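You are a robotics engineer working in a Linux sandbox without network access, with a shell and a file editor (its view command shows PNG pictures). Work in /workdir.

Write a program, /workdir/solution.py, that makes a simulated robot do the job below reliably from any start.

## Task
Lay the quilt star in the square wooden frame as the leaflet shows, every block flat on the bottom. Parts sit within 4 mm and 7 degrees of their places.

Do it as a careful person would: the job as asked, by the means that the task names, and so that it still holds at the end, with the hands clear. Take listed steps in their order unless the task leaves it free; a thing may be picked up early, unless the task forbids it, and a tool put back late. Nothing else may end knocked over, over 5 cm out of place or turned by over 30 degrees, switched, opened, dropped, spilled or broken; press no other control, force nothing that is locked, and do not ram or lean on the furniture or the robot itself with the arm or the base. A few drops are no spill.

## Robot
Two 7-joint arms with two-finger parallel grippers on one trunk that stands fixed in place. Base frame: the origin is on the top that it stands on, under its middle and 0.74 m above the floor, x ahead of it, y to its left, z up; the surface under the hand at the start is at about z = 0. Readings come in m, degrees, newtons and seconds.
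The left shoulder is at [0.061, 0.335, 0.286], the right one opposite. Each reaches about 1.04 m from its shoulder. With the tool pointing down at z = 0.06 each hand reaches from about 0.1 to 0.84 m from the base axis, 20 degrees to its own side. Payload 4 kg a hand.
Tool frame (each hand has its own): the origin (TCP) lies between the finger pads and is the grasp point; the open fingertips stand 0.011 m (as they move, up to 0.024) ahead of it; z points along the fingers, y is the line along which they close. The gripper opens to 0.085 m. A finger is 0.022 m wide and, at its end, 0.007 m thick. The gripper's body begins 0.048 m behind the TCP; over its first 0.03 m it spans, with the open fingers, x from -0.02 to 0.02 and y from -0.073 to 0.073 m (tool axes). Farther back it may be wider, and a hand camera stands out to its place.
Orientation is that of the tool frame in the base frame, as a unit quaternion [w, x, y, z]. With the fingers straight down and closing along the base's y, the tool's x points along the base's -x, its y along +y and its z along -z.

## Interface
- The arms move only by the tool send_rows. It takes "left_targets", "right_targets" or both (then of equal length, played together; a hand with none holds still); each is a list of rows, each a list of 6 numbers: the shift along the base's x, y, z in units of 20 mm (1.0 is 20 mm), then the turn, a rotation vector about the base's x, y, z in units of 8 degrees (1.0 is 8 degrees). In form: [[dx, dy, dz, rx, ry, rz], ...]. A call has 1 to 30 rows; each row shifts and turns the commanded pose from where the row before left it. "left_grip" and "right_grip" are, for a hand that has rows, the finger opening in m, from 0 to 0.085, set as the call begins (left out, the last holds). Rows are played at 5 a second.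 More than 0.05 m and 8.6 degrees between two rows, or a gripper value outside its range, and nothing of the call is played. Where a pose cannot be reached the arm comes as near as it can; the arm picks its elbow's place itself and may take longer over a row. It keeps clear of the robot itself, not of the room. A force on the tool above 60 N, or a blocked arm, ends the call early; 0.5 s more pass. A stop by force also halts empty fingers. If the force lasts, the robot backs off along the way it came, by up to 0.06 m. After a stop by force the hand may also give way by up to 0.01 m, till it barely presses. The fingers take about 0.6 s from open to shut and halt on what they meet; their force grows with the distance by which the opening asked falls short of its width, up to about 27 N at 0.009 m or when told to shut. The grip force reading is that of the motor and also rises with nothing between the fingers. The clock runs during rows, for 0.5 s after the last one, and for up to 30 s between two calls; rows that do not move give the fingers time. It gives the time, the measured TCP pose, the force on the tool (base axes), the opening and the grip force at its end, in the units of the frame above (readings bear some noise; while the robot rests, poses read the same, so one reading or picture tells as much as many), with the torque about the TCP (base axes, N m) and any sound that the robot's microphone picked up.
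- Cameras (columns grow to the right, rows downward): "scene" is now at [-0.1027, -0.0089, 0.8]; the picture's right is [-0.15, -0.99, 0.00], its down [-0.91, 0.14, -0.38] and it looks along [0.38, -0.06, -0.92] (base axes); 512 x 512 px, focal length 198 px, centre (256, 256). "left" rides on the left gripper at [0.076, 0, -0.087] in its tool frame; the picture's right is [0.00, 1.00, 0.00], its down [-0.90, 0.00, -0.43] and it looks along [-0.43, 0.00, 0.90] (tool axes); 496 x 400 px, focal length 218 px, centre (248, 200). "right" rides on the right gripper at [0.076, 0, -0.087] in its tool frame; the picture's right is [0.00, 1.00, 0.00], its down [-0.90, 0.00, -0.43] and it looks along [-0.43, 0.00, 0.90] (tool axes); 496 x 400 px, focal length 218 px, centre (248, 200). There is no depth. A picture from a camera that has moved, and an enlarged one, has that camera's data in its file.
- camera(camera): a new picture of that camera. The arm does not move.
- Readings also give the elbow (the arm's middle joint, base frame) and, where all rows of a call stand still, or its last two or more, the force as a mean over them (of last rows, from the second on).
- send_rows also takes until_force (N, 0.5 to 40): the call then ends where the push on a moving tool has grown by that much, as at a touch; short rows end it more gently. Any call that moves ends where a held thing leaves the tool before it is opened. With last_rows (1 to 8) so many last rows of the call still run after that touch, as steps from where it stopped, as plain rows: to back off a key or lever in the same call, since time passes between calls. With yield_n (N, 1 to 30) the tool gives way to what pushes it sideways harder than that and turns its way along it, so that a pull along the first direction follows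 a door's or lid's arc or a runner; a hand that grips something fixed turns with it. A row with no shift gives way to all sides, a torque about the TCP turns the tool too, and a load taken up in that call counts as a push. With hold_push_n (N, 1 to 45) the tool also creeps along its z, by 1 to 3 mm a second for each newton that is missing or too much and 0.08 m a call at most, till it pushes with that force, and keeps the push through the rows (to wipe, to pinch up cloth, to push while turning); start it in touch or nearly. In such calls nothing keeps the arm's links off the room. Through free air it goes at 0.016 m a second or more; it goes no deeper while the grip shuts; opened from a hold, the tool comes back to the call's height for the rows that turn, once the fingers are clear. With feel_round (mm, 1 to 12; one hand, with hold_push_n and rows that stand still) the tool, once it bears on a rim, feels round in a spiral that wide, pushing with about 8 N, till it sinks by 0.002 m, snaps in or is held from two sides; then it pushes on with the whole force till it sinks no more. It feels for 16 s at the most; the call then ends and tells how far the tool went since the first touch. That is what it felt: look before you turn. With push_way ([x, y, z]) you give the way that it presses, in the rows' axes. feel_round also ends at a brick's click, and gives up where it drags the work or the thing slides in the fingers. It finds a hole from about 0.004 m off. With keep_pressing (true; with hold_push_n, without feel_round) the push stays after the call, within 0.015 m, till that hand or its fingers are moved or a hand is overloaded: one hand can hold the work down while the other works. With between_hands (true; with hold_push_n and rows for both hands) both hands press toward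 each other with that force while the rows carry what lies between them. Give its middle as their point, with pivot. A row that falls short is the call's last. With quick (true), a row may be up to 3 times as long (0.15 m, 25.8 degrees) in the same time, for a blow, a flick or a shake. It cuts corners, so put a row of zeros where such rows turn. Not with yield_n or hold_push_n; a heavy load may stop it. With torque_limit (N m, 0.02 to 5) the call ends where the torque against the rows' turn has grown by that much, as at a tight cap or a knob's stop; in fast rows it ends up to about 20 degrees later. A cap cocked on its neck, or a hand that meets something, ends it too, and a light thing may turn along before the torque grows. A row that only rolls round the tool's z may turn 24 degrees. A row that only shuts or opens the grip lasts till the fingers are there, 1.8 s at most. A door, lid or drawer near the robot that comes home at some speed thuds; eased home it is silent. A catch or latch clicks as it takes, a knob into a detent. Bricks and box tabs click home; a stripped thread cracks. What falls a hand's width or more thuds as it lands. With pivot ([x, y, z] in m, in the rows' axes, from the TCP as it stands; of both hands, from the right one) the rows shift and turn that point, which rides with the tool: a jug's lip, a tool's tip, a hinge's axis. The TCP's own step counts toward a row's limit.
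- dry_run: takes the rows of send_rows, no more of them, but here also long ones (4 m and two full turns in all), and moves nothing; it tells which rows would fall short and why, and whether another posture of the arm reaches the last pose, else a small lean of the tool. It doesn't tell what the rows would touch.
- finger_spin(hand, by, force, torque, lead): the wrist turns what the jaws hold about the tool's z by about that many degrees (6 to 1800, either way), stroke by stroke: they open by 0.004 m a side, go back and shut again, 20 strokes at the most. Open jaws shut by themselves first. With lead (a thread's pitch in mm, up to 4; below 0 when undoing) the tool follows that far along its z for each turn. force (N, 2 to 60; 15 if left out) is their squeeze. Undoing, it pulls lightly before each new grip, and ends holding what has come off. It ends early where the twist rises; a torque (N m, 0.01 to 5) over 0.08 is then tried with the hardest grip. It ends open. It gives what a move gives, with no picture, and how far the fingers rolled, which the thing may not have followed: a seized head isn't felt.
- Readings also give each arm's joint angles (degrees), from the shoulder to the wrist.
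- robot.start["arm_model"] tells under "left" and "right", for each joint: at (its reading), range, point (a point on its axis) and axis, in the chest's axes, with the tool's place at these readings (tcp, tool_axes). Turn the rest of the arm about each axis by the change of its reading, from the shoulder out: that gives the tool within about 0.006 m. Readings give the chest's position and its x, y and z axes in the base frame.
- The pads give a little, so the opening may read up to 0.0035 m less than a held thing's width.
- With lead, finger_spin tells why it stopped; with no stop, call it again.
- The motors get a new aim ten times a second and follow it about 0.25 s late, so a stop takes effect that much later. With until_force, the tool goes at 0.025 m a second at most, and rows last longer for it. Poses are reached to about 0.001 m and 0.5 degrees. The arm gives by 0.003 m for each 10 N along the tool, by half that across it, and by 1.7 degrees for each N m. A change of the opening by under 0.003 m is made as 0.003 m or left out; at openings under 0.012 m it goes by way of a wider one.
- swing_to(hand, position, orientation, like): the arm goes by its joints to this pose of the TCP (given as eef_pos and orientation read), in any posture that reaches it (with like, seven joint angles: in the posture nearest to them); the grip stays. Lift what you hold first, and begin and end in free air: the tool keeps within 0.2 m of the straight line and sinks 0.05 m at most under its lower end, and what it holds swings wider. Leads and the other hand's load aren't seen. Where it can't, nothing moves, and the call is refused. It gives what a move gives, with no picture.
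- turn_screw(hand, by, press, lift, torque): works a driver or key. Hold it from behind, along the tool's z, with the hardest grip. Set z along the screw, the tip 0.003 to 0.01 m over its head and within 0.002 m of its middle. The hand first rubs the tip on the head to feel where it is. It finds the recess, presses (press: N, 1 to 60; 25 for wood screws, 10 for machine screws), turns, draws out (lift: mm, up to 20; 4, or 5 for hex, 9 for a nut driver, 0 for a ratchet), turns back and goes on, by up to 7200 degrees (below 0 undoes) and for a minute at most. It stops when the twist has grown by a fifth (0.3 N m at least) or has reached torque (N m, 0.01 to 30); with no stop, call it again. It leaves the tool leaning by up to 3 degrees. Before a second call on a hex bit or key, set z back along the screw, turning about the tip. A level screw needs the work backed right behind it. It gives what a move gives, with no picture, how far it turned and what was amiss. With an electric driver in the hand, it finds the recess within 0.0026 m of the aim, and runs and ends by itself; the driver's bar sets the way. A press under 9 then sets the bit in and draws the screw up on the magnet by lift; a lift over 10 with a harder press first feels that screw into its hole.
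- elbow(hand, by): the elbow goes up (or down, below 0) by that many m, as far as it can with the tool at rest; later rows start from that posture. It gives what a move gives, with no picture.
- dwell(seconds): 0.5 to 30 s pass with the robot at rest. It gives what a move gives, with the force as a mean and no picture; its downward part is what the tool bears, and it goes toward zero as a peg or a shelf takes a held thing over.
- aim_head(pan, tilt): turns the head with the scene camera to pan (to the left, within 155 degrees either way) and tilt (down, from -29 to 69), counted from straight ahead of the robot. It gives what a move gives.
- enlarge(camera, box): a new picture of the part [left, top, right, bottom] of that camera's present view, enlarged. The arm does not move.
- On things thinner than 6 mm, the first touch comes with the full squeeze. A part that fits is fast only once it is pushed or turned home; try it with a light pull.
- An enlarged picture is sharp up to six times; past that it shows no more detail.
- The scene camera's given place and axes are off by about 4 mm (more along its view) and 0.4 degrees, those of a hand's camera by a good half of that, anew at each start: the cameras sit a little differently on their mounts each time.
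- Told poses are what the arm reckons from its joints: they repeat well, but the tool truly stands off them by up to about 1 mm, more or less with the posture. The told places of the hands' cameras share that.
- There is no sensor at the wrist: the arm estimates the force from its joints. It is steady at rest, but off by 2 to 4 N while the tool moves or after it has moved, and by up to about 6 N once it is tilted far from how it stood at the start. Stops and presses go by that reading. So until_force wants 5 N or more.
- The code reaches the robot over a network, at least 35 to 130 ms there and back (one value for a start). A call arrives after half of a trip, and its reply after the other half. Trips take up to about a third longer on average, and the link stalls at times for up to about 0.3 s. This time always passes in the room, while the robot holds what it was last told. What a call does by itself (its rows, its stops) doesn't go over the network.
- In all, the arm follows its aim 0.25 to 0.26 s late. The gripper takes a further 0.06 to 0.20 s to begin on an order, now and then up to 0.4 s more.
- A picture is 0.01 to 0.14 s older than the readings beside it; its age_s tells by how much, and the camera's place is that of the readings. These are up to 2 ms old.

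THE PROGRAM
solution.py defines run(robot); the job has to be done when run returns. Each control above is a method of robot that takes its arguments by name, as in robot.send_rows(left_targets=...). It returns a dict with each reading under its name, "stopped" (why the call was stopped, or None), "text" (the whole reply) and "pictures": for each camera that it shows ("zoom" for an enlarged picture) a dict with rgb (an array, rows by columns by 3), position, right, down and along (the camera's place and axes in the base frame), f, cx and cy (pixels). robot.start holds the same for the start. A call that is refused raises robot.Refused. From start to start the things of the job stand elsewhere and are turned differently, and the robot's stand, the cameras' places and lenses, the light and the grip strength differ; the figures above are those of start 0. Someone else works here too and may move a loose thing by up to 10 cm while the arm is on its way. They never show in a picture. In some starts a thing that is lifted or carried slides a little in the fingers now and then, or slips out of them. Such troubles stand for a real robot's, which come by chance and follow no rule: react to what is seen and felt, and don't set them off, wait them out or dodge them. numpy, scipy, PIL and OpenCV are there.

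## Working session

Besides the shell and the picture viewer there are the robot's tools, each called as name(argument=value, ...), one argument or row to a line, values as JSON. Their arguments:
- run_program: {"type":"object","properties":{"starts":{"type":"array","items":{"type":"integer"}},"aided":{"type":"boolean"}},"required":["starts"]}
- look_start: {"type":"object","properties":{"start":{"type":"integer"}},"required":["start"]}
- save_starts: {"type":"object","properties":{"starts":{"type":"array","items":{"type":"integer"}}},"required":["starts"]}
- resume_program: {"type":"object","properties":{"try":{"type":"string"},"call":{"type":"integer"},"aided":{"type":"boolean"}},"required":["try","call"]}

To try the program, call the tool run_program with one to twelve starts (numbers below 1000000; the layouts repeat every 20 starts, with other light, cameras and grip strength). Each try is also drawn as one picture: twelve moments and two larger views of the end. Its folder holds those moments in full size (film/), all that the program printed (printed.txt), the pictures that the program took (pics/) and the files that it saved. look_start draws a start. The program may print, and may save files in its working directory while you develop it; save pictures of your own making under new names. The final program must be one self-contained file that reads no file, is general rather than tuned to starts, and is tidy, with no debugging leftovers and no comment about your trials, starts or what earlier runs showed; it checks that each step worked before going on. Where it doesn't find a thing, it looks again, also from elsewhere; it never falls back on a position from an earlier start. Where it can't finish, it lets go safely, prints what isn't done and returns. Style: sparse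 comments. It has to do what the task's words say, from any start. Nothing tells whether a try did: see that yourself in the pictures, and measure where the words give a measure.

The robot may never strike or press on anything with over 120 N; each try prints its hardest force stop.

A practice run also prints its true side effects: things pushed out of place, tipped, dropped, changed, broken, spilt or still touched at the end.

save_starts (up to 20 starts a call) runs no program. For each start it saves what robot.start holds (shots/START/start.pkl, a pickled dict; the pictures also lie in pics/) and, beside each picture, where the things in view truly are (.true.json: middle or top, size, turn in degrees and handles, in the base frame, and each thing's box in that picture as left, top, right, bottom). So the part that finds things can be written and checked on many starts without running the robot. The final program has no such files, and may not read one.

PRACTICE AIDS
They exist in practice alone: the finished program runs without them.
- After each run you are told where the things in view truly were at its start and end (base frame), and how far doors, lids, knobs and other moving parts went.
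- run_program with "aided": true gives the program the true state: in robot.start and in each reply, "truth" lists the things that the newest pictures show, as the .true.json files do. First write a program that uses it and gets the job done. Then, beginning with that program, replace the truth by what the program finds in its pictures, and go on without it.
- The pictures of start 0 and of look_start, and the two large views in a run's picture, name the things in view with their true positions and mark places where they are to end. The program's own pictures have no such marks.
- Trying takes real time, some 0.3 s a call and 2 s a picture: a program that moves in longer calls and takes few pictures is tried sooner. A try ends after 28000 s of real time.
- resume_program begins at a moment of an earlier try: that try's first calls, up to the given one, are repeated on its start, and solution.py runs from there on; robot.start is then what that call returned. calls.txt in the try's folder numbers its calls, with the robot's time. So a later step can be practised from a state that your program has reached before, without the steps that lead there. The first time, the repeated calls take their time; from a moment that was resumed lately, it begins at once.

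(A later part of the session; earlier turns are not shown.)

```bash
cd /workdir && cat src/d_job.py
```

```text
# ---------------------------------------------------------------- the job

CARRY_FOOT = 56 * MM
LEANS = (10, -10, 20, -20, 30, 38, 45)
BY_WAY_OF_A_REGRIP = 25.0
AS_TAKEN = (3 * MM, 0.5 * MM, 0.5 * MM, 0.003, 0.005, 0.01)
SLID = (0.01, 0.5 * MM, 0.01, 0.02, 0.3, 0.02)

Grasp = namedtuple("Grasp", "cost arm block facing lean pos rot opening")


def grasp_pose(block, facing, lean):
    kind, slant = block.kind, np.sin(np.radians(lean))
    depth = min(DEPTH[kind] + 10 * MM * abs(slant), HEIGHT[kind] - 3.5 * MM - 11 * MM * abs(slant))
    tip = 11 * MM * slant * heading(facing) + (HEIGHT[kind] / 2 - depth) * UP
    rot = tool(facing, lean)
    return block.world(tip - fingertip(WIDTH[kind]) * rot[:, 2]), block.rot @ rot


def offset(body, goal):
    return spacing(body.pos, goal.pos), abs(wrap(body.yaw - goal.yaw, SYMMETRY[body.kind]))


def way_down(goal, obstacles):
    """(shift, height) pairs: at each level, the shift that is farthest from what begins there. Last, the seat."""
    steps = np.arange(-16, 17) * 0.25 * MM
    shifts = np.array([(x, y, 0) for x in steps for y in steps])
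    sizes = np.linalg.norm(shifts, axis=1)
    near = [(round(body.top - goal.foot, 3), gaps(goal, body, shifts)) for body in obstacles]
    near = [(level, gap) for level, gap in near if gap.min() < 3 * MM]
    stages = []
    for level in sorted({level for level, _ in near}, reverse=True):
        room = np.min([gap + (1 * MM if top > level else 0) for top, gap in near if top >= level], axis=0)
        stages.append((shifts[np.argmax(np.minimum(room, 2.5 * MM) - 0.1 * sizes)], level + 2.5 * MM))
    return stages + [(np.zeros(3), 3 * MM)]


class Quilt:
    def __init__(self, robot):
        self.robot = robot
        self.arms = [Arm(robot, side) for side in SHOULDER]
        self.frame = None
        self.laid = {}
        self.loose = []
        self.spots = np.zeros((0, 3))
        self.failures = []
        self.head_view = None
        self.head_shift = np.zeros(3)

    # What is where

    def in_place(self):
        return [body.out_of(self.frame.pos, self.frame.rot) for body in self.laid.values()]

    def bodies(self, without=None):
        return [body for body in self.loose if body is not without] + self.in_place() + walls(self.frame)

    def open_quarters(self, kind):
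        return [quarter for quarter in range(4) if (kind, quarter) not in self.laid]

    def over_frame(self, point, margin=0.0):
        return np.abs(self.frame.local(point)[:2]).max() < FRAME_HALF + margin

    def set_frame(self, frame):
        turns = 0 if self.frame is None else round(wrap(self.frame.yaw - frame.yaw) / 90)
        self.frame = Body("frame", frame.pos, turn(frame.yaw + 90 * turns))

    def survey(self):
        """Finds the frame and the loose blocks with the head camera."""
        for arm in sorted(self.arms, key=lambda arm: arm.resting):
            arm.rest()
        if self.head_view is None:
            self.robot.aim_head(pan=0, tilt=62)
            self.head_view = View(self.robot.camera(camera="scene")["pictures"]["scene"])
        views = []
        for y in (0.3, -0.03, -0.36):
            box = self.head_view.box(np.array([0.3, y, 0]), 0.27)
            views.append(View(self.robot.enlarge(camera="scene", box=box)["pictures"]["zoom"]))
            views[-1].eye += self.head_shift
        frames = distinct([item for view in views for item in detect("frame", view, 0.0, others=self.in_place() if self.frame else ())])
        log("survey frames", [(b.pos * 1e3, round(b.yaw, 1), round(q, 2)) for b, q in frames])
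        if frames:
            self.set_frame(Body.flat("frame", frames[0][0].pos, frames[0][0].yaw, 0.0))
        elif self.frame is None:
            raise Trouble("the frame was not found")
        self.loose = []
        for kind in ORDER:
            self.note(kind, [item for view in views for item in detect(kind, view)])
        self.spots = bare_spots(views)

    def note(self, kind, found):
        """Adds the surest finds that are not known yet, up to four of the kind in all."""
        for body, sureness in distinct(found):
            known = [other for other in self.loose + self.in_place() if other.kind == kind]
            if len(known) < 4 and sureness > 0.7 and all(spacing(body.pos, other.pos) > 22 * MM for other in known):
                self.loose.append(body)
                log("   noted", kind, body.pos * 1e3, round(body.yaw, 1), round(sureness, 2))

    def search(self, kind):
        """Looks with the hand cameras at what the head cannot see."""
        for arm in self.arms[::1 if kind in ("square", "yellow") else -1]:
            side = np.sign(arm.shoulder[1])
            for x, y, facing in ((0.35, 0.40, 100), (0.34, 0.36, -90), (0.25, 0.1, -110), (0.42, 0.25, 0)):
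                self.make_way(arm)
                route = arm.route(np.array([x, side * y, 0.19]), tool(side * facing, 15))
                if not arm.can_follow(route):
                    continue
                arm.go(route, 0.085)
                self.note(kind, detect(kind, arm.look(), others=self.bodies()))
                if any(body.kind == kind for body in self.loose):
                    return
        raise Trouble(f"a {kind} block was not found")

    def measure_frame(self, view, also=()):
        others = self.in_place() + self.loose + list(also)
        level = Body.flat("frame", self.frame.pos, self.frame.yaw, 0.0)
        spread = (0.01, 0.01, 0.001, 0, 0, 0.1)
        frame, agreement, in_view = fit(level, [view], spread, 6 * MM, others)
        log("  frame", (frame.pos - level.pos) * 1e3, round(wrap(frame.yaw - level.yaw), 2), round(agreement, 2), round(in_view, 2))
        if agreement < 0.7:
            raise Trouble("the frame is not where it was")
        self.set_frame(frame)

    def overlook(self, arm, facing, height):
        """Takes the camera over the frame."""
        pos = at_height(self.frame.pos - 0.025 * heading(facing), height)
        pos += max(0, NEAREST - spacing(pos, arm.shoulder)) * heading(arm.azimuth(pos))
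        arm.go(arm.route(pos, tool(facing)))

    def make_way(self, arm):
        """Rests the other arm, and sees to it that this one's camera is calibrated."""
        for other in self.arms:
            if other is not arm:
                other.rest()
        if arm.camera_error is not None:
            return
        views = []
        for angle, height in ((-90, 0.2), (0, 0.16), (90, 0.2)):
            self.overlook(arm, arm.azimuth(self.frame.pos) + angle * np.sign(-arm.shoulder[1]), height)
            views.append(arm.look(self.frame.pos, 0.15))
        arm.camera_error, frame = calibrate(Body.flat("frame", self.frame.pos, self.frame.yaw, 0.0), views)
        if arm.camera_error is None:
            raise Trouble("the frame is not where it was")
        shift = frame.pos - self.frame.pos
        log("calibrated", arm.side, arm.camera_error * 1e3, shift * 1e3)
        if not self.head_shift.any():
            self.head_shift = shift
            self.loose = [body.moved(shift) for body in self.loose]
            self.spots[:, :2] += shift[:2]
        self.set_frame(frame)

    def inspect(self, arm):
        """Measures all that lies in the frame; a block off its place counts as loose again."""
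        azimuth = arm.azimuth(self.frame.pos)
        self.overlook(arm, azimuth + np.clip(wrap(facing_of(arm.rot) - azimuth), -100, 100), 0.16)
        view = arm.look(self.frame.pos, 0.135)
        self.measure_frame(view)
        for key in list(self.laid):
            before = self.laid.pop(key).out_of(self.frame.pos, self.frame.rot)
            body, agreement, in_view = fit(before, [view], (0.002, 0.002, 0, 0, 0, 0.05), 3 * MM, self.bodies())
            local = body.into(self.frame.pos, self.frame.rot)
            distance, angle = offset(local, seat(*key))
            log("   seen", key, (local.pos - seat(*key).pos)[:2] @ turn(90 * key[1])[:2, :2] * 1e3, round(wrap(local.yaw - seat(*key).yaw, SYMMETRY[key[0]]), 1), round(agreement, 2), round(in_view, 2))
            if agreement < 0.5 and in_view > 0.15:
                raise Trouble(f"a {key[0]} block has left its place")
            if distance < 3 * MM and angle < 5:
                self.laid[key] = local
            else:
                self.loose.append(body)

    # Choosing

    def strain(self, arm, pos, rot):
        """The arm's own strain, plus what has failed here before and nearness to the leaflet behind the things."""
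        cost = arm.strain(pos, rot)
        if np.isfinite(cost):
            cost += sum(15 for a, p, r in self.failures
                        if a is arm and spacing(p, pos) < 15 * MM and np.trace(r.T @ rot) > 2.98)
            cost += max(0, (pos + rot @ CAMERA)[0] - 0.535) * 60
        return cost

    def opening_for(self, block, pos, rot, others):
        """The finger opening that keeps best clear of the block and its neighbours, and by how much."""
        others = [body for body in others if spacing(body.pos, pos) < 0.06 + body.shape.radius + 0.02 * (body.kind == "wall")]
        best = (-np.inf, 0.0)
        for spare in (5 * MM, 3.5 * MM, 2 * MM):
            opening = WIDTH[block.kind] + 2 * spare
            points = finger_points(opening) @ rot.T + pos
            room = min([spare] + [body.distance(points).min() for body in others])
            if room > best[0] + 0.3 * MM:
                best = (room, opening)
        return best[::-1]

    def grasps(self, block, leans=(0,), original=None):
        others = self.bodies(without=original or block)
        found = []
        for facing, lean in itertools.product(FACINGS[block.kind], leans):
            pos, rot = grasp_pose(block, facing, lean)
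            costs = [(self.strain(arm, pos, rot), arm) for arm in self.arms]
            costs = [(cost, arm) for cost, arm in costs if np.isfinite(cost)]
            if costs:
                opening, room = self.opening_for(block, pos, rot, others)
                tight = max(0, 3.5 - room / MM) * 0.5 + min(3, max(0, 1.0 - room / MM)) * 12
                found += [Grasp(cost + tight + abs(lean) / 10 + 0.7 * arm.resting, arm, block, facing, lean, pos, rot, opening)
                          for cost, arm in costs]
        return sorted(found, key=lambda grasp: grasp.cost)

    def best_turn(self, arm, held, quarter):
        """The easiest of the block's equal turns on its seat, as (cost, goal in the frame's axes)."""
        place = seat(held.kind, quarter)
        goals = [place.moved(0, np.radians(angle) * UP) for angle in range(0, 360, SYMMETRY[held.kind])]
        costs = [self.strain(arm, *tool_for(held, goal.out_of(self.frame.pos, self.frame.rot))) for goal in goals]
        return min(costs), goals[int(np.argmin(costs))]

    def direct_ways(self, block, quarters, original=None):
        """For each quarter, the cheapest (cost, grasp) that takes the block there in one go."""
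        grasps = self.grasps(block, original=original) if block.tilt < 5 else []
        ways = []
        for quarter in quarters:
            options = [(grasp.cost + self.best_turn(grasp.arm, block.into(grasp.pos, grasp.rot), quarter)[0], grasp)
                       for grasp in grasps]
            ways.append(min([(BY_WAY_OF_A_REGRIP, None)] + options, key=lambda way: way[0]))
        return ways

    def choose(self, kind):
        """The next block, its grasp and its quarter; no grasp if it has to be set aside first."""
        quarters = self.open_quarters(kind)
        blocks = [body for body in self.loose if body.kind == kind]
        strays = [body for body in self.loose if self.over_frame(body.pos, 5 * MM)]
        if strays:
            blocks = [max(strays, key=lambda body: body.top)]
            if blocks[0].kind != kind:
                return blocks[0], None, None
        ways = [self.direct_ways(block, quarters) for block in blocks]
        if strays:
            for column, quarter in enumerate(quarters):
                place = seat(kind, quarter).out_of(self.frame.pos, self.frame.rot)
                ways[0][column] = (ways[0][column][0] + 30 * spacing(place.pos, blocks[0].pos), ways[0][column][1])
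        costs = np.array([[cost for cost, _ in row] for row in ways])
        row, column = min(zip(*linear_sum_assignment(costs)), key=lambda pair: costs[pair])
        log("choose", kind, blocks[row].pos * 1e3, round(blocks[row].yaw), quarters[column], costs.round(1).tolist())
        return blocks[row], ways[row][column][1], quarters[column]

    # Taking

    def find_again(self, arm, block):
        """Measures a block from above it; it may have been moved."""
        views = [arm.look(block.pos, 0.07)]
        others = self.bodies(without=block)
        body, agreement, in_view = fit_lying(block, views, others)
        log("  look", (body.pos - block.pos) * 1e3, round(wrap(body.yaw - block.yaw), 1), "foot", round(body.foot * 1e3, 1), round(agreement, 2), round(in_view, 2))
        if agreement < 0.75 or in_view < 0.5:
            def free(place):
                return spacing(place, block.pos) < 0.13 and all(
                    spacing(place, other.pos) > 20 * MM for other in others if other.kind == block.kind)

            views = [arm.look()]
            found = [item for item in detect(block.kind, views[0], block.foot, free, others) if item[1] > 0.7]
            if not found:
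                raise Trouble(f"a {block.kind} block is not where it was")
            body, agreement, _ = fit_lying(found[0][0], views, others)
            log("  found again", body.pos * 1e3, round(body.yaw, 1), found[0][1])
        floors = (FRAME_FLOOR,) if self.over_frame(body.pos) else (0.0, TRAY_FLOOR)
        doubtful = block.kind == "triangle" or agreement < 0.9 or min(abs(z - body.foot) for z in floors) > 1.5 * MM
        if doubtful and spacing(body.pos, block.pos) < 15 * MM and self.step_aside(arm):
            views.append(arm.look(body.pos, 0.06))
            body, agreement, _ = fit_lying(body, views, others)
            log("  second look foot", round(body.foot * 1e3, 1), round(agreement, 2))
        floor = min(floors, key=lambda z: abs(z - body.foot))
        if abs(floor - body.foot) < 3 * MM:
            place = views[0].unproject(views[0].project(body.pos), floor + HEIGHT[block.kind] / 2)
            body = fit(Body.flat(block.kind, place, body.yaw, floor), views, LYING, 2 * MM, others)[0]
        yaw = block.yaw + wrap(body.yaw - block.yaw, SYMMETRY[block.kind])
        body = Body(block.kind, body.pos, turn(yaw - body.yaw) @ body.rot)
        self.loose = [body if other is block else other for other in self.loose]
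        return body

    def step_aside(self, arm):
        """Shifts the hand for a view from another direction."""
        for angle in (180, 135, -135, 90, -90):
            pos = arm.aim[0] + 0.06 * heading(facing_of(arm.rot) + angle) + 0.02 * UP
            line = arm.line(arm.aim, pos, arm.aim[1], 0.02)
            if np.isfinite(arm.strain(pos, arm.aim[1])) and arm.can_follow(line):
                arm.go(line)
                return True
        return False

    def fail(self, arm, pos, rot, why):
        self.failures.append((arm, pos, rot))
        log("FAIL", arm.side, pos * 1e3, round(facing_of(rot)), why)

    def take(self, grasp):
        """Returns whether the block is in the hand; if not, the choice has to be made anew."""
        arm = grasp.arm
        self.make_way(arm)
        grasp = grasp._replace(block=min((body for body in self.loose if body.kind == grasp.block.kind),
                                         key=lambda body: spacing(body.pos, grasp.block.pos)))
        pos, rot = grasp_pose(grasp.block, grasp.facing, grasp.lean)
        log("take", arm.side, pos * 1e3, round(facing_of(rot)), "lean", grasp.lean, "cost", round(grasp.cost, 1), "open", grasp.opening)
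        route = arm.route(pos + 35 * MM * UP, rot)
        if not arm.can_follow(route + arm.line(route[-1], pos, rot)):
            self.fail(arm, pos, rot, "out of reach")
            return False
        arm.go(route, grasp.opening)
        block = self.find_again(arm, grasp.block)
        if spacing(block.pos, grasp.block.pos) > 15 * MM or abs(wrap(block.yaw - grasp.block.yaw)) > 8:
            return False
        pos, rot = grasp_pose(block, grasp.facing, grasp.lean)
        opening, _ = self.opening_for(block, pos, rot, self.bodies(without=block))
        over = (pos + (DEPTH[block.kind] + 8 * MM + 11 * MM * abs(np.sin(np.radians(grasp.lean)))) * UP, rot)
        across = arm.line(arm.aim, pos + 35 * MM * UP, rot, 0.02)
        arm.go(across + arm.line(across[-1], *over, 0.008), opening)
        stopped = arm.follow(arm.line(over, pos + 0.8 * (over[0] - arm.pos), rot, 0.004), until_force=8)
        if stopped and arm.pos[2] > pos[2] + 2 * MM:
            self.fail(arm, pos, rot, stopped)
            raise Trouble("the fingers met something")
        arm.grip(0.0)
        if abs(arm.gap - WIDTH[block.kind]) > 2.5 * MM:
            self.fail(arm, pos, rot, arm.gap)
            raise Trouble("the grip missed")
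        held = block.into(arm.pos, arm.rot)
        arm.held = Body(block.kind, held.pos * (1, 0, 1), block.into(pos, rot).rot)
        self.loose = [other for other in self.loose if other is not block]
        return True

    # Carrying and laying

    def carry_route(self, arm, target):
        height = max(arm.aim[0][2] - arm.held.out_of(*arm.aim).foot, tool_for(arm.held, target)[0][2] - target.foot)
        return arm.route(*tool_for(arm.held, target), height + CARRY_FOOT, 0.03)

    def measure_held(self, arm):
        """Finds how the block sits between the fingers; returns whether it still sits as it was taken."""
        before = arm.load
        view = arm.look(before.pos, 0.046)
        others = self.bodies()
        body, agreement, _ = fit(before, [view], AS_TAKEN, 3 * MM, others, arm.rot)
        log("  held", arm.rot.T @ (body.pos - before.pos) * 1e3, arm.rot.T @ Rotation.from_matrix(body.rot @ before.rot.T).as_rotvec(degrees=True), round(agreement, 2))
        if agreement < 0.85:
            slid, better, _ = fit(before, [view], SLID, 10 * MM, others, arm.rot)
            log("  SLID?", arm.rot.T @ (slid.pos - before.pos) * 1e3, arm.rot.T @ Rotation.from_matrix(slid.rot @ before.rot.T).as_rotvec(degrees=True), round(better, 2))
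            if better > agreement + 0.1:
                body, agreement = slid, better
        if agreement < 0.6:
            raise Trouble("the block in the hand was not made out")
        arm.held = body.into(arm.pos, arm.rot)

    def release(self, arm):
        arm.grip(arm.gap + 7 * MM)
        arm.held = None
        arm.go(arm.line(arm.aim, arm.aim[0] + 20 * MM * UP, arm.aim[1], 0.007))

    def lay(self, arm, quarter):
        kind = arm.held.kind
        _, goal = self.best_turn(arm, arm.held, quarter)
        clear = max([body.top for body in self.laid.values()] + [FRAME_RIM / 2]) - goal.foot + 8 * MM
        stages = way_down(goal, list(self.laid.values()) + walls(Body("frame", np.zeros(3), np.eye(3))))
        log("lay", kind, quarter, [((s[:2] @ turn(90 * quarter)[:2, :2] * 1e3).round(2).tolist(), round(h * 1e3)) for s, h in stages])

        def at(shift, height):
            return goal.moved(shift + height * UP).out_of(self.frame.pos, self.frame.rot)

        route = self.carry_route(arm, at(stages[0][0], clear))
        if not arm.can_follow(route):
            self.fail(arm, *route[-1], "out of reach")
            raise Trouble("the place is out of reach")
        arm.go(route)
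        for attempt in range(4):
            self.measure_held(arm)
            self.measure_frame(arm.look(), [arm.load])
            nudge = 0.8 * MM * heading(goal.yaw + 90 + 180 * attempt) * (attempt > 1)
            force = 7 + 2 * attempt
            arm.lag = np.zeros(4)
            previous, stopped = stages[0][0], arm.lead([at(stages[0][0], clear)], 0.005, force)
            for shift, height in stages:
                shift = shift + nudge * (height > 3 * MM)
                stopped = (stopped or arm.lead([at(previous, height), at(shift, height)], 0.003, force)
                           or arm.settle(at(shift, height), force))
                previous = shift
            stopped = stopped or arm.lead([at(previous, -2.5 * MM)], 0.0013, force)
            local = arm.load.into(self.frame.pos, self.frame.rot)
            log("  down", (local.pos - goal.pos) @ turn(90 * quarter) * 1e3, round(wrap(local.yaw - goal.yaw), 2), stopped)
            if arm.gap < WIDTH[kind] - 4 * MM:
                raise Trouble("the block slipped out")
            if local.pos[2] - goal.pos[2] < 2 * MM:
                self.laid[kind, quarter] = Body(kind, at_height(local.pos, goal.pos[2]), turn(local.yaw))
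                self.release(arm)
                self.inspect(arm)
                return
            up = at_height(arm.aim[0], route[-1][0][2])
            arm.go(arm.line(arm.aim, up, arm.aim[1], 0.006))
        self.fail(arm, *route[-1], "does not go in")
        raise Trouble("a block does not go in")

    def set_aside(self, arm):
        """Puts the held block down where it is easy to take again."""
        block = arm.load
        kind, radius = block.kind, block.shape.radius
        spots = []
        for x, y, bare in self.spots:
            place = np.array([x, y, 0.015])
            room = min([bare - radius] + [body.distance(place) - radius - 8 * MM for body in self.bodies()])
            if room > -6 * MM and not self.over_frame(place, radius) and 0.2 < spacing(place, arm.shoulder) < 0.68:
                spots.append((max(0, 8 * MM - room) * 500 + 3 * spacing(place, block.pos), place))
        options = []
        for (cost, place), yaw in itertools.product(sorted(spots, key=lambda spot: spot[0])[:240:2], range(0, 360, 30)):
            target = Body.flat(kind, place, block.yaw + yaw, TRAY_FLOOR)
            cost += self.strain(arm, *tool_for(arm.held, target))
            if np.isfinite(cost):
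                options.append((cost, target))
        quarters = self.open_quarters(kind)
        options = sorted(options, key=lambda option: option[0])
        options = options[:20] + options[20::max(1, len(options) // 60)]
        options = [(cost + min(way[0] for way in self.direct_ways(target, quarters)), target) for cost, target in options]
        for cost, target in sorted(options, key=lambda option: option[0])[:20]:
            route = self.carry_route(arm, target.moved(8 * MM * UP))
            if arm.can_follow(route):
                break
        else:
            raise Trouble("there is no free spot")
        log("aside", target.pos * 1e3, round(target.yaw), round(cost, 1), len(spots), len(options))
        arm.go(route)
        arm.follow(arm.line(arm.aim, arm.aim[0] - 18 * MM * UP, arm.aim[1], 0.002), until_force=6)
        block = arm.load
        self.loose.append(Body.flat(kind, block.pos, block.yaw, max(block.foot, 0.0)))
        self.release(arm)

    # The whole

    def step(self, kind):
        if not any(body.kind == kind for body in self.loose):
            self.search(kind)
        block, grasp, quarter = self.choose(kind)
        if grasp:
            if self.take(grasp):
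                self.lay(grasp.arm, quarter)
            return
        self.survey()
        same = [body for body in self.loose if body.kind == block.kind and spacing(body.pos, block.pos) < 20 * MM]
        if not same:
            return
        block = same[0]
        grasps = self.grasps(block, (0,) + LEANS)
        if not grasps:
            raise Trouble(f"a {block.kind} block is out of reach")
        if self.take(grasps[0]):
            self.set_aside(grasps[0].arm)

    def unfold(self):
        """Brings both arms low and into the elbow-up posture."""
        for arm in self.arms:
            inward = max(0, arm.pos[0] - 0.38) * heading(arm.azimuth(arm.pos))
            arm.go(arm.line(arm.aim, at_height(arm.pos - inward, min(arm.pos[2], 0.21)), arm.rot))
        for arm in self.arms[::-1] + self.arms:
            if not arm.resting:
                arm.resting = arm.swing(*arm.rest_pose())

    def recover(self):
        for arm in self.arms:
            if arm.held is not None and arm.gap > WIDTH[arm.held.kind] - 4 * MM:
                self.set_aside(arm)
            arm.held = None
            if not arm.resting and arm.pos[2] < TRAVEL_HEIGHT:
                arm.grip(min(arm.gap + 7 * MM, 0.085))
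        self.survey()

    def work(self):
        self.unfold()
        troubles, lost = 0, True
        for _ in range(80):
            kind = next((kind for kind in ORDER if self.open_quarters(kind)), None)
            if kind is None or troubles > 5:
                break
            try:
                if lost:
                    self.recover()
                    lost = False
                self.step(kind)
            except Trouble as trouble:
                log("TROUBLE", trouble)
                troubles, lost = troubles + 1, True
        for arm in self.arms:
            arm.rest()


def run(robot):
    log(start=robot)
    quilt = Quilt(robot)
    quilt.work()
    print(f"{len(quilt.laid)} of 16 blocks are in their places.")
```

```bash
cd /workdir && cat dev/devlog.py dev/build.py dev/brief.sh dev/lib.py dev/cases.py; ls runs; ls runs/011_start0 | head -30
```

```text
def log(*items, start=None):
    np.set_printoptions(precision=2, suppress=True, linewidth=250)
    def text(v):
        if isinstance(v, (list, tuple)):
            return "(" + ",".join(text(i) for i in v) + ")"
        if isinstance(v, (float, np.floating)):
            return f"{v:.4g}"
        if isinstance(v, np.ndarray):
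            return "[" + " ".join(f"{i:.1f}" for i in v.ravel()) + "]"
        return str(v)
    with open("log.txt", "a") as f:
        print(*map(text, items), file=f)


import pickle, sys as _sys
_fit, _fit_lying, _count = fit, fit_lying, [0]


def _pack(b):
    return (b.kind, b.pos, b.rot, None if b.kind in SHAPE else b.shape.corners)


def _record(tag, body, views, others, result, **more):
    _count[0] += 1
    name = f"case_{_count[0]:03d}_{tag}_{body.kind}_{round(100 * result[1])}.pkl"
    pickle.dump(dict(body=_pack(body), result=_pack(result[0]), others=[_pack(o) for o in others], **more,
                     views=[dict(jpg=cv2.imencode(".png", v.raw)[1], position=v.eye, right=v.axes[:, 0], down=v.axes[:, 1], along=v.axes[:, 2],
                                 f=v.focal, cx=v.centre[0], cy=v.centre[1], screens=[_pack(o) for o in v.screens]) for v in views]), open(name, "wb"))
    log("   case", name)


_view_init = View.__init__


def _init(self, picture, screens=()):
    _view_init(self, picture, screens)
    self.raw = np.ascontiguousarray(picture["rgb"], np.uint8)


View.__init__ = _init


def fit(body, views, spread=LYING, reach=4 * MM, others=(), axes=np.eye(3)):
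    result = _fit(body, views, spread, reach, others, axes)
    tag = _sys._getframe(1).f_code.co_name
    if tag in ("measure_held", "measure_frame", "inspect") and result[1] < (0.7 if tag == "inspect" else 0.85) and _count[0] < 25:
        _record(tag, body, views, others, result, spread=spread, reach=reach, axes=axes)
    return result


def fit_lying(body, views, others):
    result = _fit_lying(body, views, others)
    if result[1] < 0.85 and _count[0] < 25:
        _record("lying", body, views, others, result)
    return result
import glob, re, sys
src=''.join(open(f).read() for f in sorted(glob.glob('/workdir/src/[a-z]_*.py')))
if len(sys.argv)>1 and sys.argv[1]=='final':
    src=''.join(l for l in src.splitlines(True) if not re.match(r'\s*(if .*: )?log\(',l))
else:
    src+=open('/workdir/dev/devlog.py').read()
    for extra in sys.argv[1:]: src+=open(extra).read()
compile(src,'solution.py','exec')
open('/workdir/solution.py','w').write(src)
print(len(src.splitlines()),'lines')
grep -v "  go\|   seen\|noted\|^lay\|^$\|    miss" $1/log.txt | sed 's/stopped in row \([0-9]*\).*changed by.*/touch\1/' | cut -c1-${2:-150}
import json, glob, os, numpy as np
from PIL import Image
_src=''.join(open(f).read() for f in sorted(glob.glob('/workdir/src/[a-z]_*.py')))
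def log(*a,**k): pass
exec(compile(_src,'sol','exec'))
def load(path):
    p=json.load(open(path.replace('.png','.json')))
    p['rgb']=np.array(Image.open(path).convert('RGB'))
    return p
def truth(s):
    T=json.load(open(f'/workdir/shots/{s%20}/pics/000_scene.true.json'))['things']
    out=[]
    for t in T:
        k=[k for k in ('frame','square','triangle','yellow','red') if k in t['name']]
        if k: out.append(Body.flat(k[0],t['centre'],t['yaw'],t['foot_top_z'][0]))
    return out
def overlay(view,bodies,scale=1,col=(0,255,255),im=None):
    if im is None: im=cv2.resize(view.rgb.clip(0,255).astype(np.uint8),None,fx=scale,fy=scale,interpolation=cv2.INTER_CUBIC)
    for b in bodies:
        for p,q,_ in visible_edges(b,view):
            px=view.project(b.world([p,q]))*scale-0.5
            cv2.polylines(im,[np.round(px.clip(-1e4,1e4)*16).astype(np.int32)],False,col,1,cv2.LINE_AA,4)
    return im
def mont(ims,cols,out='/tmp/m.png'):
    w=max(i.shape[1] for i in ims); h=max(i.shape[0] for i in ims)
    W=np.zeros((h*((len(ims)+cols-1)//cols),w*cols,3),np.uint8)
    for j,im in enumerate(ims): W[(j//cols)*h:(j//cols)*h+im.shape[0],(j%cols)*w:(j%cols)*w+im.shape[1]]=im
    Image.fromarray(W).save(out)
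import pickle
def unpack(t): return Body(t[0],t[1],t[2],None if t[3] is None else Shape(t[3]))
def case(path):
    c=pickle.load(open(path,'rb'))
    c['body']=unpack(c['body']); c['result']=unpack(c['result']); c['others']=[unpack(o) for o in c['others']]
    c['views']=[View(dict(v,rgb=cv2.imdecode(v['jpg'],1)),[unpack(o) for o in v['screens']]) for v in c['views']]
    return c
import sys; sys.path.insert(0,'/workdir/dev')
from lib import *
ims=[]
for f in sys.argv[1:]:
    c=case(f)
    for v in c['views']:
        im=overlay(v,[c['body']],col=(255,0,255)); im=overlay(v,[c['result']],im=im)
        cv2.putText(im,f.split('/')[-2][4:]+f.split('/')[-1][4:-4],(4,14),0,0.45,(255,255,255),1); ims.append(im)
mont(ims[:9],3)
002_start1
003_start1
004_start1
005_start1
006_start0
006_start1
007_start0
007_start1
008_start1
008_start12
008_start19
008_start3
008_start5
008_start7
009_start1
009_start3
010_start1
011_start0
011_start2
011_start3
011_start4
011_start5
011_start7
calls.txt
case_001_measure_frame_frame_84.pkl
case_002_measure_held_square_77.pkl
case_003_measure_frame_frame_77.pkl
case_004_lying_triangle_70.pkl
film
film.png
log.txt
pics
printed.txt
solution.py
```

```bash
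cd /workdir && grep -v "  go " runs/011_start0/log.txt | sed -n 1,400p | cut -c1-200 | awk 'NR>100 && NR<230'
```

```text
    miss [-0.4 -0.5 -0.7 -0.2]
    miss [-0.3 0.4 0.3 -0.2]
    miss [0.0 -0.4 0.5 0.3]
    miss [0.9 0.0 -0.1 0.3]
    miss [0.4 0.1 -0.5 -0.3]
    miss [0.6 0.0 -0.6 0.1]
    miss [0.5 0.1 -0.5 0.1]
  down [0.0 0.2 1.5] -0.05 stopped in row 5 (left hand): the force on the tool changed by as much as was asked; the commanded pose now lies on the row's line, as far along as the tool got
  frame [1.2 -0.5 -0.1] -0.16 0.98 0.95
   seen (square,0) [-0.2 -0.6] -0.2 0.98 1
   seen (square,1) [0.1 -0.1] 0.1 0.98 1
   seen (square,2) [-0.1 -0.9] -0.1 1 1
   seen (square,3) [-0.5 -0.6] -0.3 1 1
choose triangle [354.9 -433.8 11.9] -90 3 ((0.7,1.3,1.3,0.7),(25,25,25,25),(0.7,1.1,1.1,0.7))
take right [354.9 -433.8 37.6] 270 lean 0 cost 0.7 open 0.0418
  look [-3.9 5.5 1.5] -0.3 foot 4.9 1 1
  second look foot 7.9 0.96
lay triangle 3 (((0,0),20),((-2.5,-0),10),((0,0),3))
  held [-1.6 1.6 -0.3] [-0.0 -0.1 -0.0] 0.93
  frame [-0.8 -0.7 0.1] 0.08 0.94 0.62
    miss [0.3 0.5 -0.1 0.2]
    miss [-0.1 0.1 -0.2 -0.3]
    miss [0.2 0.2 -0.4 -0.3]
    miss [0.0 -0.1 0.2 -0.2]
  down [-0.3 0.4 0.0] 0.28 None
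  frame [0.2 0.0 0.2] 0.03 1 0.91
   seen (square,0) [-0.1 -0.6] -0.2 1 1
   seen (square,1) [-0.0 -0.0] -0.1 1 0.9
   seen (square,2) [0.2 -0.7] -0.2 0.98 0.9
   seen (square,3) [-0.5 -0.4] 0 1 1
   seen (triangle,3) [-0.4 0.1] 0.2 0.91 1
choose triangle [432.0 -436.3 11.5] -94 0 ((25,25,25),(0,0.4,0.4))
take right [432.0 -436.3 37.1] 266 lean 0 cost 0 open 0.0418
   case case_004_lying_triangle_70.pkl
  look [-5.1 -3.2 5.5] 0.3 foot 8.5 0.7 1
  found again [427.0 -430.1 13.5] -93 0.9333
  second look foot 7.7 0.9
lay triangle 0 (((0,0),20),((-2.5,0),10),((0,0),3))
  held [-3.5 0.0 -0.1] [0.0 0.2 -0.1] 0.93
  frame [0.9 -0.1 0.4] 0.2 0.99 0.61
    miss [-0.8 0.6 0.2 0.3]
    miss [0.3 -0.5 0.2 -0.3]
    miss [0.2 -0.4 0.2 -0.3]
    miss [-0.9 0.6 -0.9 0.3]
    miss [0.4 -0.0 0.1 0.3]
    miss [0.2 -0.2 0.2 -0.3]
    miss [0.2 0.6 0.6 -0.3]
    miss [0.3 -0.1 -0.1 -0.1]
  down [-0.3 0.8 0.1] -0.11 None
  frame [-0.7 -0.1 -0.1] -0.14 1 0.9
   seen (square,0) [-0.2 -0.3] -0.5 1 1
   seen (square,1) [0.3 -0.1] 0.1 1 1
   seen (square,2) [0.0 -0.5] -0.2 0.98 0.9
   seen (square,3) [-0.2 -0.6] 0.1 0.98 0.9
   seen (triangle,3) [-0.2 0.2] 0.5 0.91 1
   seen (triangle,0) [0.2 0.7] -0.1 0.97 1
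choose triangle [273.2 -446.9 10.7] 89 1 ((25,25))
survey frames (([337.8 -89.6 13.7],20.6,0.96))
   noted triangle [273.2 -447.0 10.6] 89.1 1
   noted yellow [442.7 154.0 16.8] 88.1 1
   noted yellow [78.2 80.7 13.2] 68.3 1
   noted yellow [369.1 140.0 16.3] 79.5 1
   noted yellow [283.3 133.7 16.2] 93 1
   noted red [357.4 -315.2 20.3] 89.3 1
   noted red [203.6 -311.2 20.5] 90.4 0.98
   noted red [286.0 -335.8 20.2] 66.7 0.95
   noted red [434.0 -317.1 20.9] 86.4 0.91
take right [273.2 -449.2 34.2] 269 lean -10 cost 1.7 open 0.0418
  look [-3.1 5.9 3.9] 0.2 foot 6 1 1
  second look foot 7.1 0.93
aside [350.0 -420.0 14.5] 119 0.2 431 82
TROUBLE stopped in row 7 (right hand): the held thing left the tool; the commanded pose is now the measured one
survey frames (([337.9 -89.7 13.6],20.5,0.94))
   noted triangle [289.2 -441.7 11.0] 85.8 1
   noted yellow [442.7 154.1 16.8] 88.1 1
   noted yellow [369.1 140.1 16.4] 79.6 1
   noted yellow [78.2 80.7 13.1] 68.3 1
   noted yellow [283.4 133.7 16.2] 93 1
   noted red [357.3 -315.2 20.5] 89.3 1
   noted red [203.5 -311.2 20.6] 90.3 1
   noted red [286.0 -335.8 20.3] 66.8 0.98
   noted red [434.1 -317.2 20.7] 86.4 0.93
choose triangle [289.2 -441.7 11.0] 86 1 ((25,25))
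survey frames (([337.9 -89.6 13.6],20.5,0.97))
   noted triangle [289.3 -441.8 10.8] 85.8 1
   noted yellow [442.6 154.0 17.0] 88.2 1
   noted yellow [78.2 80.7 13.2] 68.3 1
   noted yellow [283.3 133.8 16.3] 93.1 1
   noted yellow [369.3 140.2 15.9] 79.6 0.98
   noted red [357.4 -315.2 20.4] 89.2 1
   noted red [203.6 -311.1 20.6] 90.4 1
   noted red [286.0 -335.8 20.3] 66.8 0.98
   noted red [433.9 -317.0 21.1] 86.4 0.91
take right [289.1 -444.0 34.3] 266 lean -10 cost 1.7 open 0.0418
  look [-2.9 5.8 3.3] 0.1 foot 5.6 0.99 1
  second look foot 7.5 0.95
aside [362.0 -432.0 14.5] 116 0.2 429 82
choose triangle [361.3 -432.1 14.6] 116 1 ((0,0))
take right [361.3 -432.1 40.2] -64 lean 0 cost 0 open 0.0418
  look [0.1 0.3 -0.3] 0.1 foot 5.8 0.99 1
  second look foot 6.5 0.96
lay triangle 1 (((0,0),20),((-2.5,-0),10),((0,0),3))
  held [-1.6 1.6 -0.2] [0.0 -0.2 0.6] 0.92
  frame [-0.6 -0.7 0.3] 0.02 0.97 0.65
    miss [-0.4 1.0 -0.2 -0.2]
    miss [-0.6 -0.3 -0.5 -0.2]
    miss [-0.3 -0.2 0.9 0.3]
    miss [0.2 0.5 -0.8 -0.3]
    miss [-0.5 0.1 1.0 0.3]
    miss [0.1 0.1 -0.3 0.3]
    miss [-0.0 -0.2 -0.6 -0.2]
  down [0.2 0.3 0.2] 0.19 stopped in row 5 (right hand): the force on the tool changed by as much as was asked; the commanded pose now lies on the row's line, as far along as the tool got
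  frame [-0.4 -0.4 0.1] 0.04 0.99 0.91
   seen (square,0) [-0.1 -0.6] 0 1 1
   seen (square,1) [-0.0 0.0] 0.1 0.98 0.9
   seen (square,2) [0.2 -0.8] -0 0.98 0.88
   seen (square,3) [-0.5 -1.0] -0.2 1 1
   seen (triangle,3) [-0.4 0.1] 0.3 0.89 1
   seen (triangle,0) [0.1 1.2] -0.1 0.98 1
   seen (triangle,1) [0.4 0.7] 0.1 0.96 1
   noted triangle [198.1 -425.2 13.1] -89.7 0.82
choose triangle [198.1 -425.2 13.1] -90 2 ((25))
survey frames (([337.9 -89.6 13.6],20.5,0.97))
   noted yellow [442.6 154.0 16.9] 88.2 1
   noted yellow [78.2 80.7 13.2] 68.3 1
   noted yellow [283.3 133.8 16.2] 93 1
   noted yellow [369.3 140.1 16.0] 79.9 0.98
   noted red [357.4 -315.2 20.2] 89.3 1
   noted red [203.6 -311.2 20.4] 90.4 1
```

```bash
cd /workdir && grep -n -B14 -A8 "TROUBLE stopped" runs/011_start0/log.txt | cut -c1-260; cat runs/011_start0/printed.txt | head; grep -c . runs/011_start0/calls.txt; for s in 0 2 3 4 5 7; do echo == $s; grep -h "TROUBLE\|FAIL\|SLID\|dry" runs/011_start$s/log.txt | cut -c1-200; done
```

```text
21-   noted red [437.6 -319.6 20.8] 86.4 0.91
22-choose square [368.7 265.0 13.8] 1 0 ((0.7,0.7,0.7,0.7),(0.7,0.7,0.7,0.7),(0.7,0.7,0.7,0.7),(0.7,0.7,0.7,0.7))
23-  go l 33.2 aim [319.8 -105.8 200.0] err [-0.1 -0.4 0.0] [0.2 0.2 0.3] F (0.5,-0.6,-1) gap 0.0853 j7 -109.8 el [8.1 4.0 -1.6]  
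24-  go l 36.2 aim [326.8 -71.1 160.0] err [-0.1 0.0 0.5] [0.1 -0.1 -0.1] F (0.8,-0.1,-0.9) gap 0.0853 j7 -33 el [14.7 7.3 -5.4]  
25-  go l 39.3 aim [361.4 -78.1 200.0] err [0.9 -0.2 0.9] [-0.3 0.0 -0.0] F (0.9,0.4,-1.4) gap 0.0853 j7 53.1 el [19.2 8.4 -10.7]  
26-calibrated left [1.1 -1.3 -1.4 -0.9 0.1 -0.0] [-3.5 2.5 0.0]
27-take left [365.2 267.6 37.6] 1 lean 0 cost 0.7 open 0.055
28-  go l 44.5 aim [365.2 267.6 72.6] err [-0.4 -0.1 0.6] [-0.2 0.3 0.1] F (1,0.7,-1.9) gap 0.0551 j7 -53.4 el [3.0 11.6 -2.3]  
29-  look [-0.9 -1.7 1.6] -0 foot 6.9 1 1
30-  go l 46 aim [363.8 265.9 52.9] err [0.6 -0.6 0.3] [-0.3 0.2 0.1] F (0.7,-0.8,-1.1) gap 0.0551 j7 -57.2 el [2.8 11.1 -2.2]  
31-  go l 47.4 aim [363.4 266.4 38.1] err [0.2 -0.7 0.4] [-0.2 0.3 0.1] F (-0.4,-0.2,-1.1) gap 0.0551 j7 -59.9 el [2.6 10.6 -1.9]  
32-  go l 49.1 aim [363.4 266.4 38.1] err [0.4 -1.0 0.9] [0.2 0.2 0.1] F (0.6,0.6,-1) gap 0.0452 j7 -60.3 el [2.7 10.5 -1.8]  
33-lay square 0 (((-2.5,-2.5),10),((0,0),3))
34-  go l 52.2 aim [368.2 -20.2 63.0] err [-0.6 33.2 26.4] [0.3 0.1 -2.6] F (0.5,0.2,-1.5) gap 0 j7 -91.5 el [8.4 7.4 -2.3] stopped in row 13 (left hand): the held thing left the tool; the commanded pose is now the measured one 
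35:TROUBLE stopped in row 13 (left hand): the held thing left the tool; the commanded pose is now the measured one
36-  go l 53.2 aim [367.6 13.0 89.4] err [-0.1 0.1 0.2] [-0.2 -0.0 -0.1] F (0.5,1,-1.6) gap 0.0082 j7 -91.5 el [8.5 7.3 -2.2]  
37-  go l 58.5 aim [210.0 620.0 180.0] err [0.2 -0.3 0.9] [-0.3 -0.2 0.0] F (1.3,0.4,0.2) gap 0.0082 j7 -6.5 el [-3.1 1.8 -0.2]  
38-survey frames (([337.5 -89.7 13.4],20.7,0.94))
39-   noted square [288.3 267.4 14.3] -2.9 1
40-   noted square [211.6 267.2 14.7] 2 1
41-   noted square [443.3 253.7 13.3] 35.5 0.95
42-   noted triangle [354.9 -433.8 11.9] -90.2 1
43-   noted triangle [273.2 -446.9 10.7] 89 1
--
291-   noted red [357.4 -315.2 20.3] 89.3 1
292-   noted red [203.6 -311.2 20.5] 90.4 0.98
293-   noted red [286.0 -335.8 20.2] 66.7 0.95
294-   noted red [434.0 -317.1 20.9] 86.4 0.91
295-take right [273.2 -449.2 34.2] 269 lean -10 cost 1.7 open 0.0418
296-  go r 280.7 aim [273.2 -449.2 69.2] err [1.1 -0.7 -0.7] [-0.0 -0.0 0.2] F (0.4,-0.8,-0.5) gap 0.0415 j7 -24 el [1.6 2.0 -0.1]  
297-  look [-3.1 5.9 3.9] 0.2 foot 6 1 1
298-  go r 282.3 aim [316.1 -407.3 89.2] err [1.6 -0.2 0.1] [-0.2 -0.0 0.2] F (-0.2,0.2,-1.3) gap 0.0415 j7 -38.7 el [1.2 2.2 -0.1]  
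299-  second look foot 7.1 0.93
300-  go r 284.7 aim [270.1 -443.4 54.4] err [0.9 -0.8 -0.0] [0.1 -0.1 0.1] F (-0.3,-0.1,1) gap 0.0415 j7 -20.6 el [1.4 1.6 -0.1]  
301-  go r 286.2 aim [269.4 -442.8 38.1] err [1.5 -0.2 -0.1] [0.1 -0.1 0.1] F (-0.7,-0.3,-0.2) gap 0.0415 j7 -17.4 el [0.9 1.1 -0.0]  
302-  go r 287.9 aim [269.4 -442.8 38.1] err [1.6 -0.3 -0.2] [0.1 -0.1 0.1] F (-0.7,-0.3,-0.2) gap 0.0316 j7 -17.4 el [0.9 1.1 -0.0]  
303-aside [350.0 -420.0 14.5] 119 0.2 431 82
304-  go r 290.2 aim [350.9 -421.6 45.9] err [-29.5 -8.1 41.4] [-0.1 -0.0 -11.2] F (-0.3,0.3,0.7) gap 0 j7 -24.9 el [1.0 2.0 -0.1] stopped in row 7 (right hand): the held thing left the tool; the commanded pose is now the measured one 
305:TROUBLE stopped in row 7 (right hand): the held thing left the tool; the commanded pose is now the measured one
306-  go r 291.7 aim [321.4 -429.7 87.3] err [0.0 0.1 0.0] [0.0 0.0 0.0] F (-0.7,-1,0.4) gap 0.0082 j7 -24.9 el [1.0 2.0 -0.1]  
307-  go r 294.3 aim [490.0 -430.0 170.0] err [1.2 0.4 -0.2] [-0.3 0.0 0.2] F (-1.5,0.4,-1.8) gap 0.0082 j7 1 el [-0.0 -0.1 0.0]  
308-survey frames (([337.9 -89.7 13.6],20.5,0.94))
309-   noted triangle [289.2 -441.7 11.0] 85.8 1
310-   noted yellow [442.7 154.1 16.8] 88.1 1
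311-   noted yellow [369.1 140.1 16.4] 79.6 1
312-   noted yellow [78.2 80.7 13.1] 68.3 1
313-   noted yellow [283.4 133.7 16.2] 93 1
7 of 16 blocks are in their places.
748
== 0
TROUBLE stopped in row 13 (left hand): the held thing left the tool; the commanded pose is now the measured one
  SLID? [-0.7 -0.5 0.1] [1.5 -10.5 -0.7] 0.96
TROUBLE stopped in row 7 (right hand): the held thing left the tool; the commanded pose is now the measured one
== 2
TROUBLE the frame is not where it was
TROUBLE the frame is not where it was
== 3
== 4
== 5
TROUBLE a square block is not where it was
TROUBLE the frame is not where it was
TROUBLE the frame is not where it was
TROUBLE the frame is not where it was
TROUBLE the frame is not where it was
== 7
TROUBLE stopped in row 18 (left hand): the held thing left the tool; the commanded pose is now the measured one
```

```bash
cd /workdir && ls runs/011_start*/case_* | sed 's/runs\///' | column -c 200; tail -3 runs/011_start0/calls.txt; tail -3 runs/011_start7/calls.txt
```

```text
746 1799.4 s enlarge
747 1799.5 s enlarge
748 1799.5 s enlarge
719 1609.0 s enlarge
720 1609.1 s enlarge
721 1609.2 s enlargebash: column: command not found
```

```bash
cd /workdir && bash dev/brief.sh runs/011_start0 190 | sed -n 1,50p; grep -n "noted square" runs/011_start0/log.txt
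```

```text
swing right 9.4 [489.8 -429.9 169.7] None (-11.7,26.1,2,99.9,-0.8,53.8,1.1)
swing left 17 [210.3 620.0 179.3] None (-60.6,12.4,2.7,118.9,-0.8,48.8,1.3)
survey frames (([340.6 -91.9 13.9],20.8,0.99))
choose square [368.7 265.0 13.8] 1 0 ((0.7,0.7,0.7,0.7),(0.7,0.7,0.7,0.7),(0.7,0.7,0.7,0.7),(0.7,0.7,0.7,0.7))
calibrated left [1.1 -1.3 -1.4 -0.9 0.1 -0.0] [-3.5 2.5 0.0]
take left [365.2 267.6 37.6] 1 lean 0 cost 0.7 open 0.055
  look [-0.9 -1.7 1.6] -0 foot 6.9 1 1
TROUBLE stopped in row 13 (left hand): the held thing left the tool; the commanded pose is now the measured one
survey frames (([337.5 -89.7 13.4],20.7,0.94))
choose square [288.3 267.4 14.3] -3 0 ((0.7,0.7,0.7,0.7),(0.7,0.7,0.7,0.7),(0.7,0.7,0.7,0.7))
calibrated right [0.9 1.8 -2.1 -2.9 1.3 0.5] [-1.0 -0.7 0.0]
take right [288.3 267.4 38.1] 87 lean 0 cost 0.7 open 0.055
  look [-1.3 -2.9 0.9] 0.1 foot 6.7 1 1
  held [0.0 -0.2 -0.5] [0.0 -0.1 0.0] 1
   case case_001_measure_frame_frame_84.pkl
  frame [0.2 -0.3 0.1] -0.05 0.84 0.49
  down [0.2 -0.3 0.5] -0.15 touch5
  frame [-0.4 0.2 -0.1] 0.05 0.99 0.91
choose square [211.6 267.2 14.7] 2 1 ((0,0,0),(0.7,0.7,0.7))
take right [211.6 267.2 38.6] 92 lean 0 cost 0 open 0.055
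  look [-0.5 -2.6 0.6] 0 foot 6.9 1 1
  held [1.5 1.6 -0.4] [0.0 -0.1 0.0] 1
  frame [0.5 0.5 0.3] 0.02 0.92 0.33
  down [0.1 0.0 0.2] 0.1 touch5
  frame [-0.3 0.1 0.0] -0.02 0.99 0.92
choose square [443.3 253.7 13.3] 35 2 ((0.7,0.7))
take left [443.3 253.7 37.2] 35 lean 0 cost 0.7 open 0.055
  look [-2.0 -1.7 2.0] -0.5 foot 6.8 1 1
  held [0.2 -0.7 -0.1] [0.0 -0.0 -0.0] 1
  frame [0.4 1.5 -0.5] -0.16 1 0.56
  down [0.6 -0.1 0.6] -0.11 None
  frame [-0.7 -0.8 -0.0] -0.19 0.97 0.95
choose square [355.0 50.1 14.9] 15 3 ((0))
take left [355.0 50.1 38.8] -75 lean 0 cost 0 open 0.055
  look [-1.2 1.9 -0.6] 7 foot 5.8 0.86 0.72
  second look foot 7.2 0.87
   case case_002_measure_held_square_77.pkl
  held [-0.6 -0.5 -0.5] [0.0 -0.2 -0.3] 0.77
  SLID? [-0.7 -0.5 0.1] [1.5 -10.5 -0.7] 0.96
   case case_003_measure_frame_frame_77.pkl
  frame [0.1 0.1 -0.1] 0.09 0.77 0.57
  down [0.0 0.2 1.5] -0.05 touch5
  frame [1.2 -0.5 -0.1] -0.16 0.98 0.95
choose triangle [354.9 -433.8 11.9] -90 3 ((0.7,1.3,1.3,0.7),(25,25,25,25),(0.7,1.1,1.1,0.7))
take right [354.9 -433.8 37.6] 270 lean 0 cost 0.7 open 0.0418
  look [-3.9 5.5 1.5] -0.3 foot 4.9 1 1
  second look foot 7.9 0.96
  held [-1.6 1.6 -0.3] [-0.0 -0.1 -0.0] 0.93
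  frame [-0.8 -0.7 0.1] 0.08 0.94 0.62
  down [-0.3 0.4 0.0] 0.28 None
7:   noted square [368.7 265.0 13.8] 0.9 1
8:   noted square [291.8 264.8 14.4] -2.9 1
9:   noted square [215.2 264.8 14.5] 2 1
10:   noted square [446.8 251.1 13.3] 35.4 0.95
39:   noted square [288.3 267.4 14.3] -2.9 1
40:   noted square [211.6 267.2 14.7] 2 1
41:   noted square [443.3 253.7 13.3] 35.5 0.95
157:   noted square [355.0 50.1 14.9] 15 0.72
```

```bash
cd /workdir && grep -n -B6 -A22 "TROUBLE stopped" runs/011_start7/log.txt | cut -c1-220; ls runs/011_start*/case_*
```

```text
54-  look [0.2 -2.5 2.0] -0.2 foot 6.7 1 1
55-  go l 70.5 aim [363.0 267.0 52.9] err [0.1 1.0 -0.3] [-0.2 -0.0 -0.1] F (2.8,-1.2,0.7) gap 0.0556 j7 -57.2 el [2.6 10.7 -1.9]  
56-  go l 71.9 aim [363.0 266.2 38.6] err [0.1 0.8 -0.4] [-0.2 -0.1 -0.1] F (2.9,0.2,2.4) gap 0.0551 j7 -60 el [2.4 10.1 -1.8]  
57-  go l 73.6 aim [363.0 266.2 38.6] err [0.1 0.7 -0.5] [-0.1 -0.1 -0.1] F (3,0.2,2.6) gap 0.0452 j7 -60.1 el [2.4 10.1 -1.8]  
58-lay square 1 (((-2.5,-2.5),10),((0,0),3))
59-  go l 77.8 aim [280.9 -50.8 71.3] err [0.5 0.8 0.4] [0.2 0.1 -0.0] F (1.3,-0.8,1.2) gap 0.0008 j7 -18.9 el [17.5 8.3 -7.6] stopped in row 18 (left hand): the held thing left the tool; the commanded pose is now the me
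60:TROUBLE stopped in row 18 (left hand): the held thing left the tool; the commanded pose is now the measured one
61-  go l 78.9 aim [281.4 -50.0 71.7] err [0.0 0.0 0.5] [0.0 -0.0 0.2] F (1.4,-0.1,1) gap 0.0081 j7 -18.9 el [17.5 8.3 -7.6]  
62-  go l 84.8 aim [210.0 620.0 180.0] err [-0.7 -0.2 0.6] [-0.1 0.1 0.1] F (0.8,1.4,0.8) gap 0.0081 j7 -15.6 el [-6.1 3.7 -0.7]  
63-survey frames (([337.4 -101.4 11.4],2.9,0.94))
64-   noted square [295.4 271.7 13.6] 20.8 1
65-   noted square [121.4 212.4 13.5] 34.2 1
66-   noted square [288.5 -53.6 12.9] 2.7 0.86
67-   noted triangle [336.5 -455.3 10.4] -137 0.89
68-   noted triangle [443.4 -474.7 11.6] -135.2 0.87
69-   noted triangle [263.8 -432.6 10.9] -70.7 0.73
70-   noted yellow [364.6 155.9 15.7] 91.5 1
71-   noted yellow [287.7 155.2 16.1] 87.5 1
72-   noted yellow [210.7 154.3 16.8] 92.2 1
73-   noted yellow [441.4 156.5 15.8] 88.5 0.98
74-   noted red [254.7 -340.0 18.3] 95 1
75-   noted red [426.2 -367.4 18.8] 74.9 0.98
76-   noted red [330.8 -306.0 18.0] -2 0.98
77-   noted red [178.2 -382.4 18.7] 87.4 0.76
78-choose square [288.5 -53.6 12.9] 3 1 ((4.7,7.6,8.8))
79-  go r 94.7 aim [321.5 -82.1 200.0] err [-0.0 0.4 0.4] [-0.1 -0.2 -0.2] F (0,-0.1,0) gap 0.0853 j7 -95.4 el [0.7 -0.8 -0.0]  
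80-  go r 97.8 aim [318.1 -117.3 160.0] err [0.2 -0.1 0.5] [-0.1 0.1 0.0] F (0.2,0.2,0.1) gap 0.0853 j7 -8.5 el [2.5 -3.0 -0.3]  
81-  go r 101 aim [353.3 -120.7 200.0] err [-0.2 0.6 0.7] [0.3 -0.1 -0.0] F (0,0.5,-0.6) gap 0.0853 j7 78.3 el [4.8 -5.9 -0.9]  
82-calibrated right [-1.8 2.4 -3.0 -3.0 0.6 0.4] [-1.1 -1.9 0.0]
runs/011_start0/case_001_measure_frame_frame_84.pkl
runs/011_start0/case_002_measure_held_square_77.pkl
runs/011_start0/case_003_measure_frame_frame_77.pkl
runs/011_start0/case_004_lying_triangle_70.pkl
runs/011_start2/case_001_measure_frame_frame_81.pkl
runs/011_start2/case_002_measure_frame_frame_73.pkl
runs/011_start2/case_003_lying_triangle_14.pkl
runs/011_start2/case_004_measure_frame_frame_85.pkl
runs/011_start2/case_005_measure_frame_frame_70.pkl
runs/011_start2/case_006_measure_frame_frame_63.pkl
runs/011_start2/case_007_inspect_yellow_66.pkl
runs/011_start3/case_001_lying_triangle_82.pkl
runs/011_start3/case_002_lying_triangle_63.pkl
runs/011_start3/case_003_lying_triangle_79.pkl
runs/011_start3/case_004_inspect_red_69.pkl
runs/011_start4/case_001_lying_triangle_56.pkl
runs/011_start4/case_002_lying_triangle_80.pkl
runs/011_start4/case_003_inspect_triangle_63.pkl
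runs/011_start5/case_001_lying_square_0.pkl
runs/011_start5/case_002_measure_frame_frame_68.pkl
runs/011_start5/case_003_measure_frame_frame_63.pkl
runs/011_start5/case_004_measure_frame_frame_67.pkl
runs/011_start5/case_005_measure_frame_frame_79.pkl
runs/011_start5/case_006_measure_frame_frame_67.pkl
runs/011_start5/case_007_measure_frame_frame_78.pkl
runs/011_start5/case_008_measure_frame_frame_85.pkl
```

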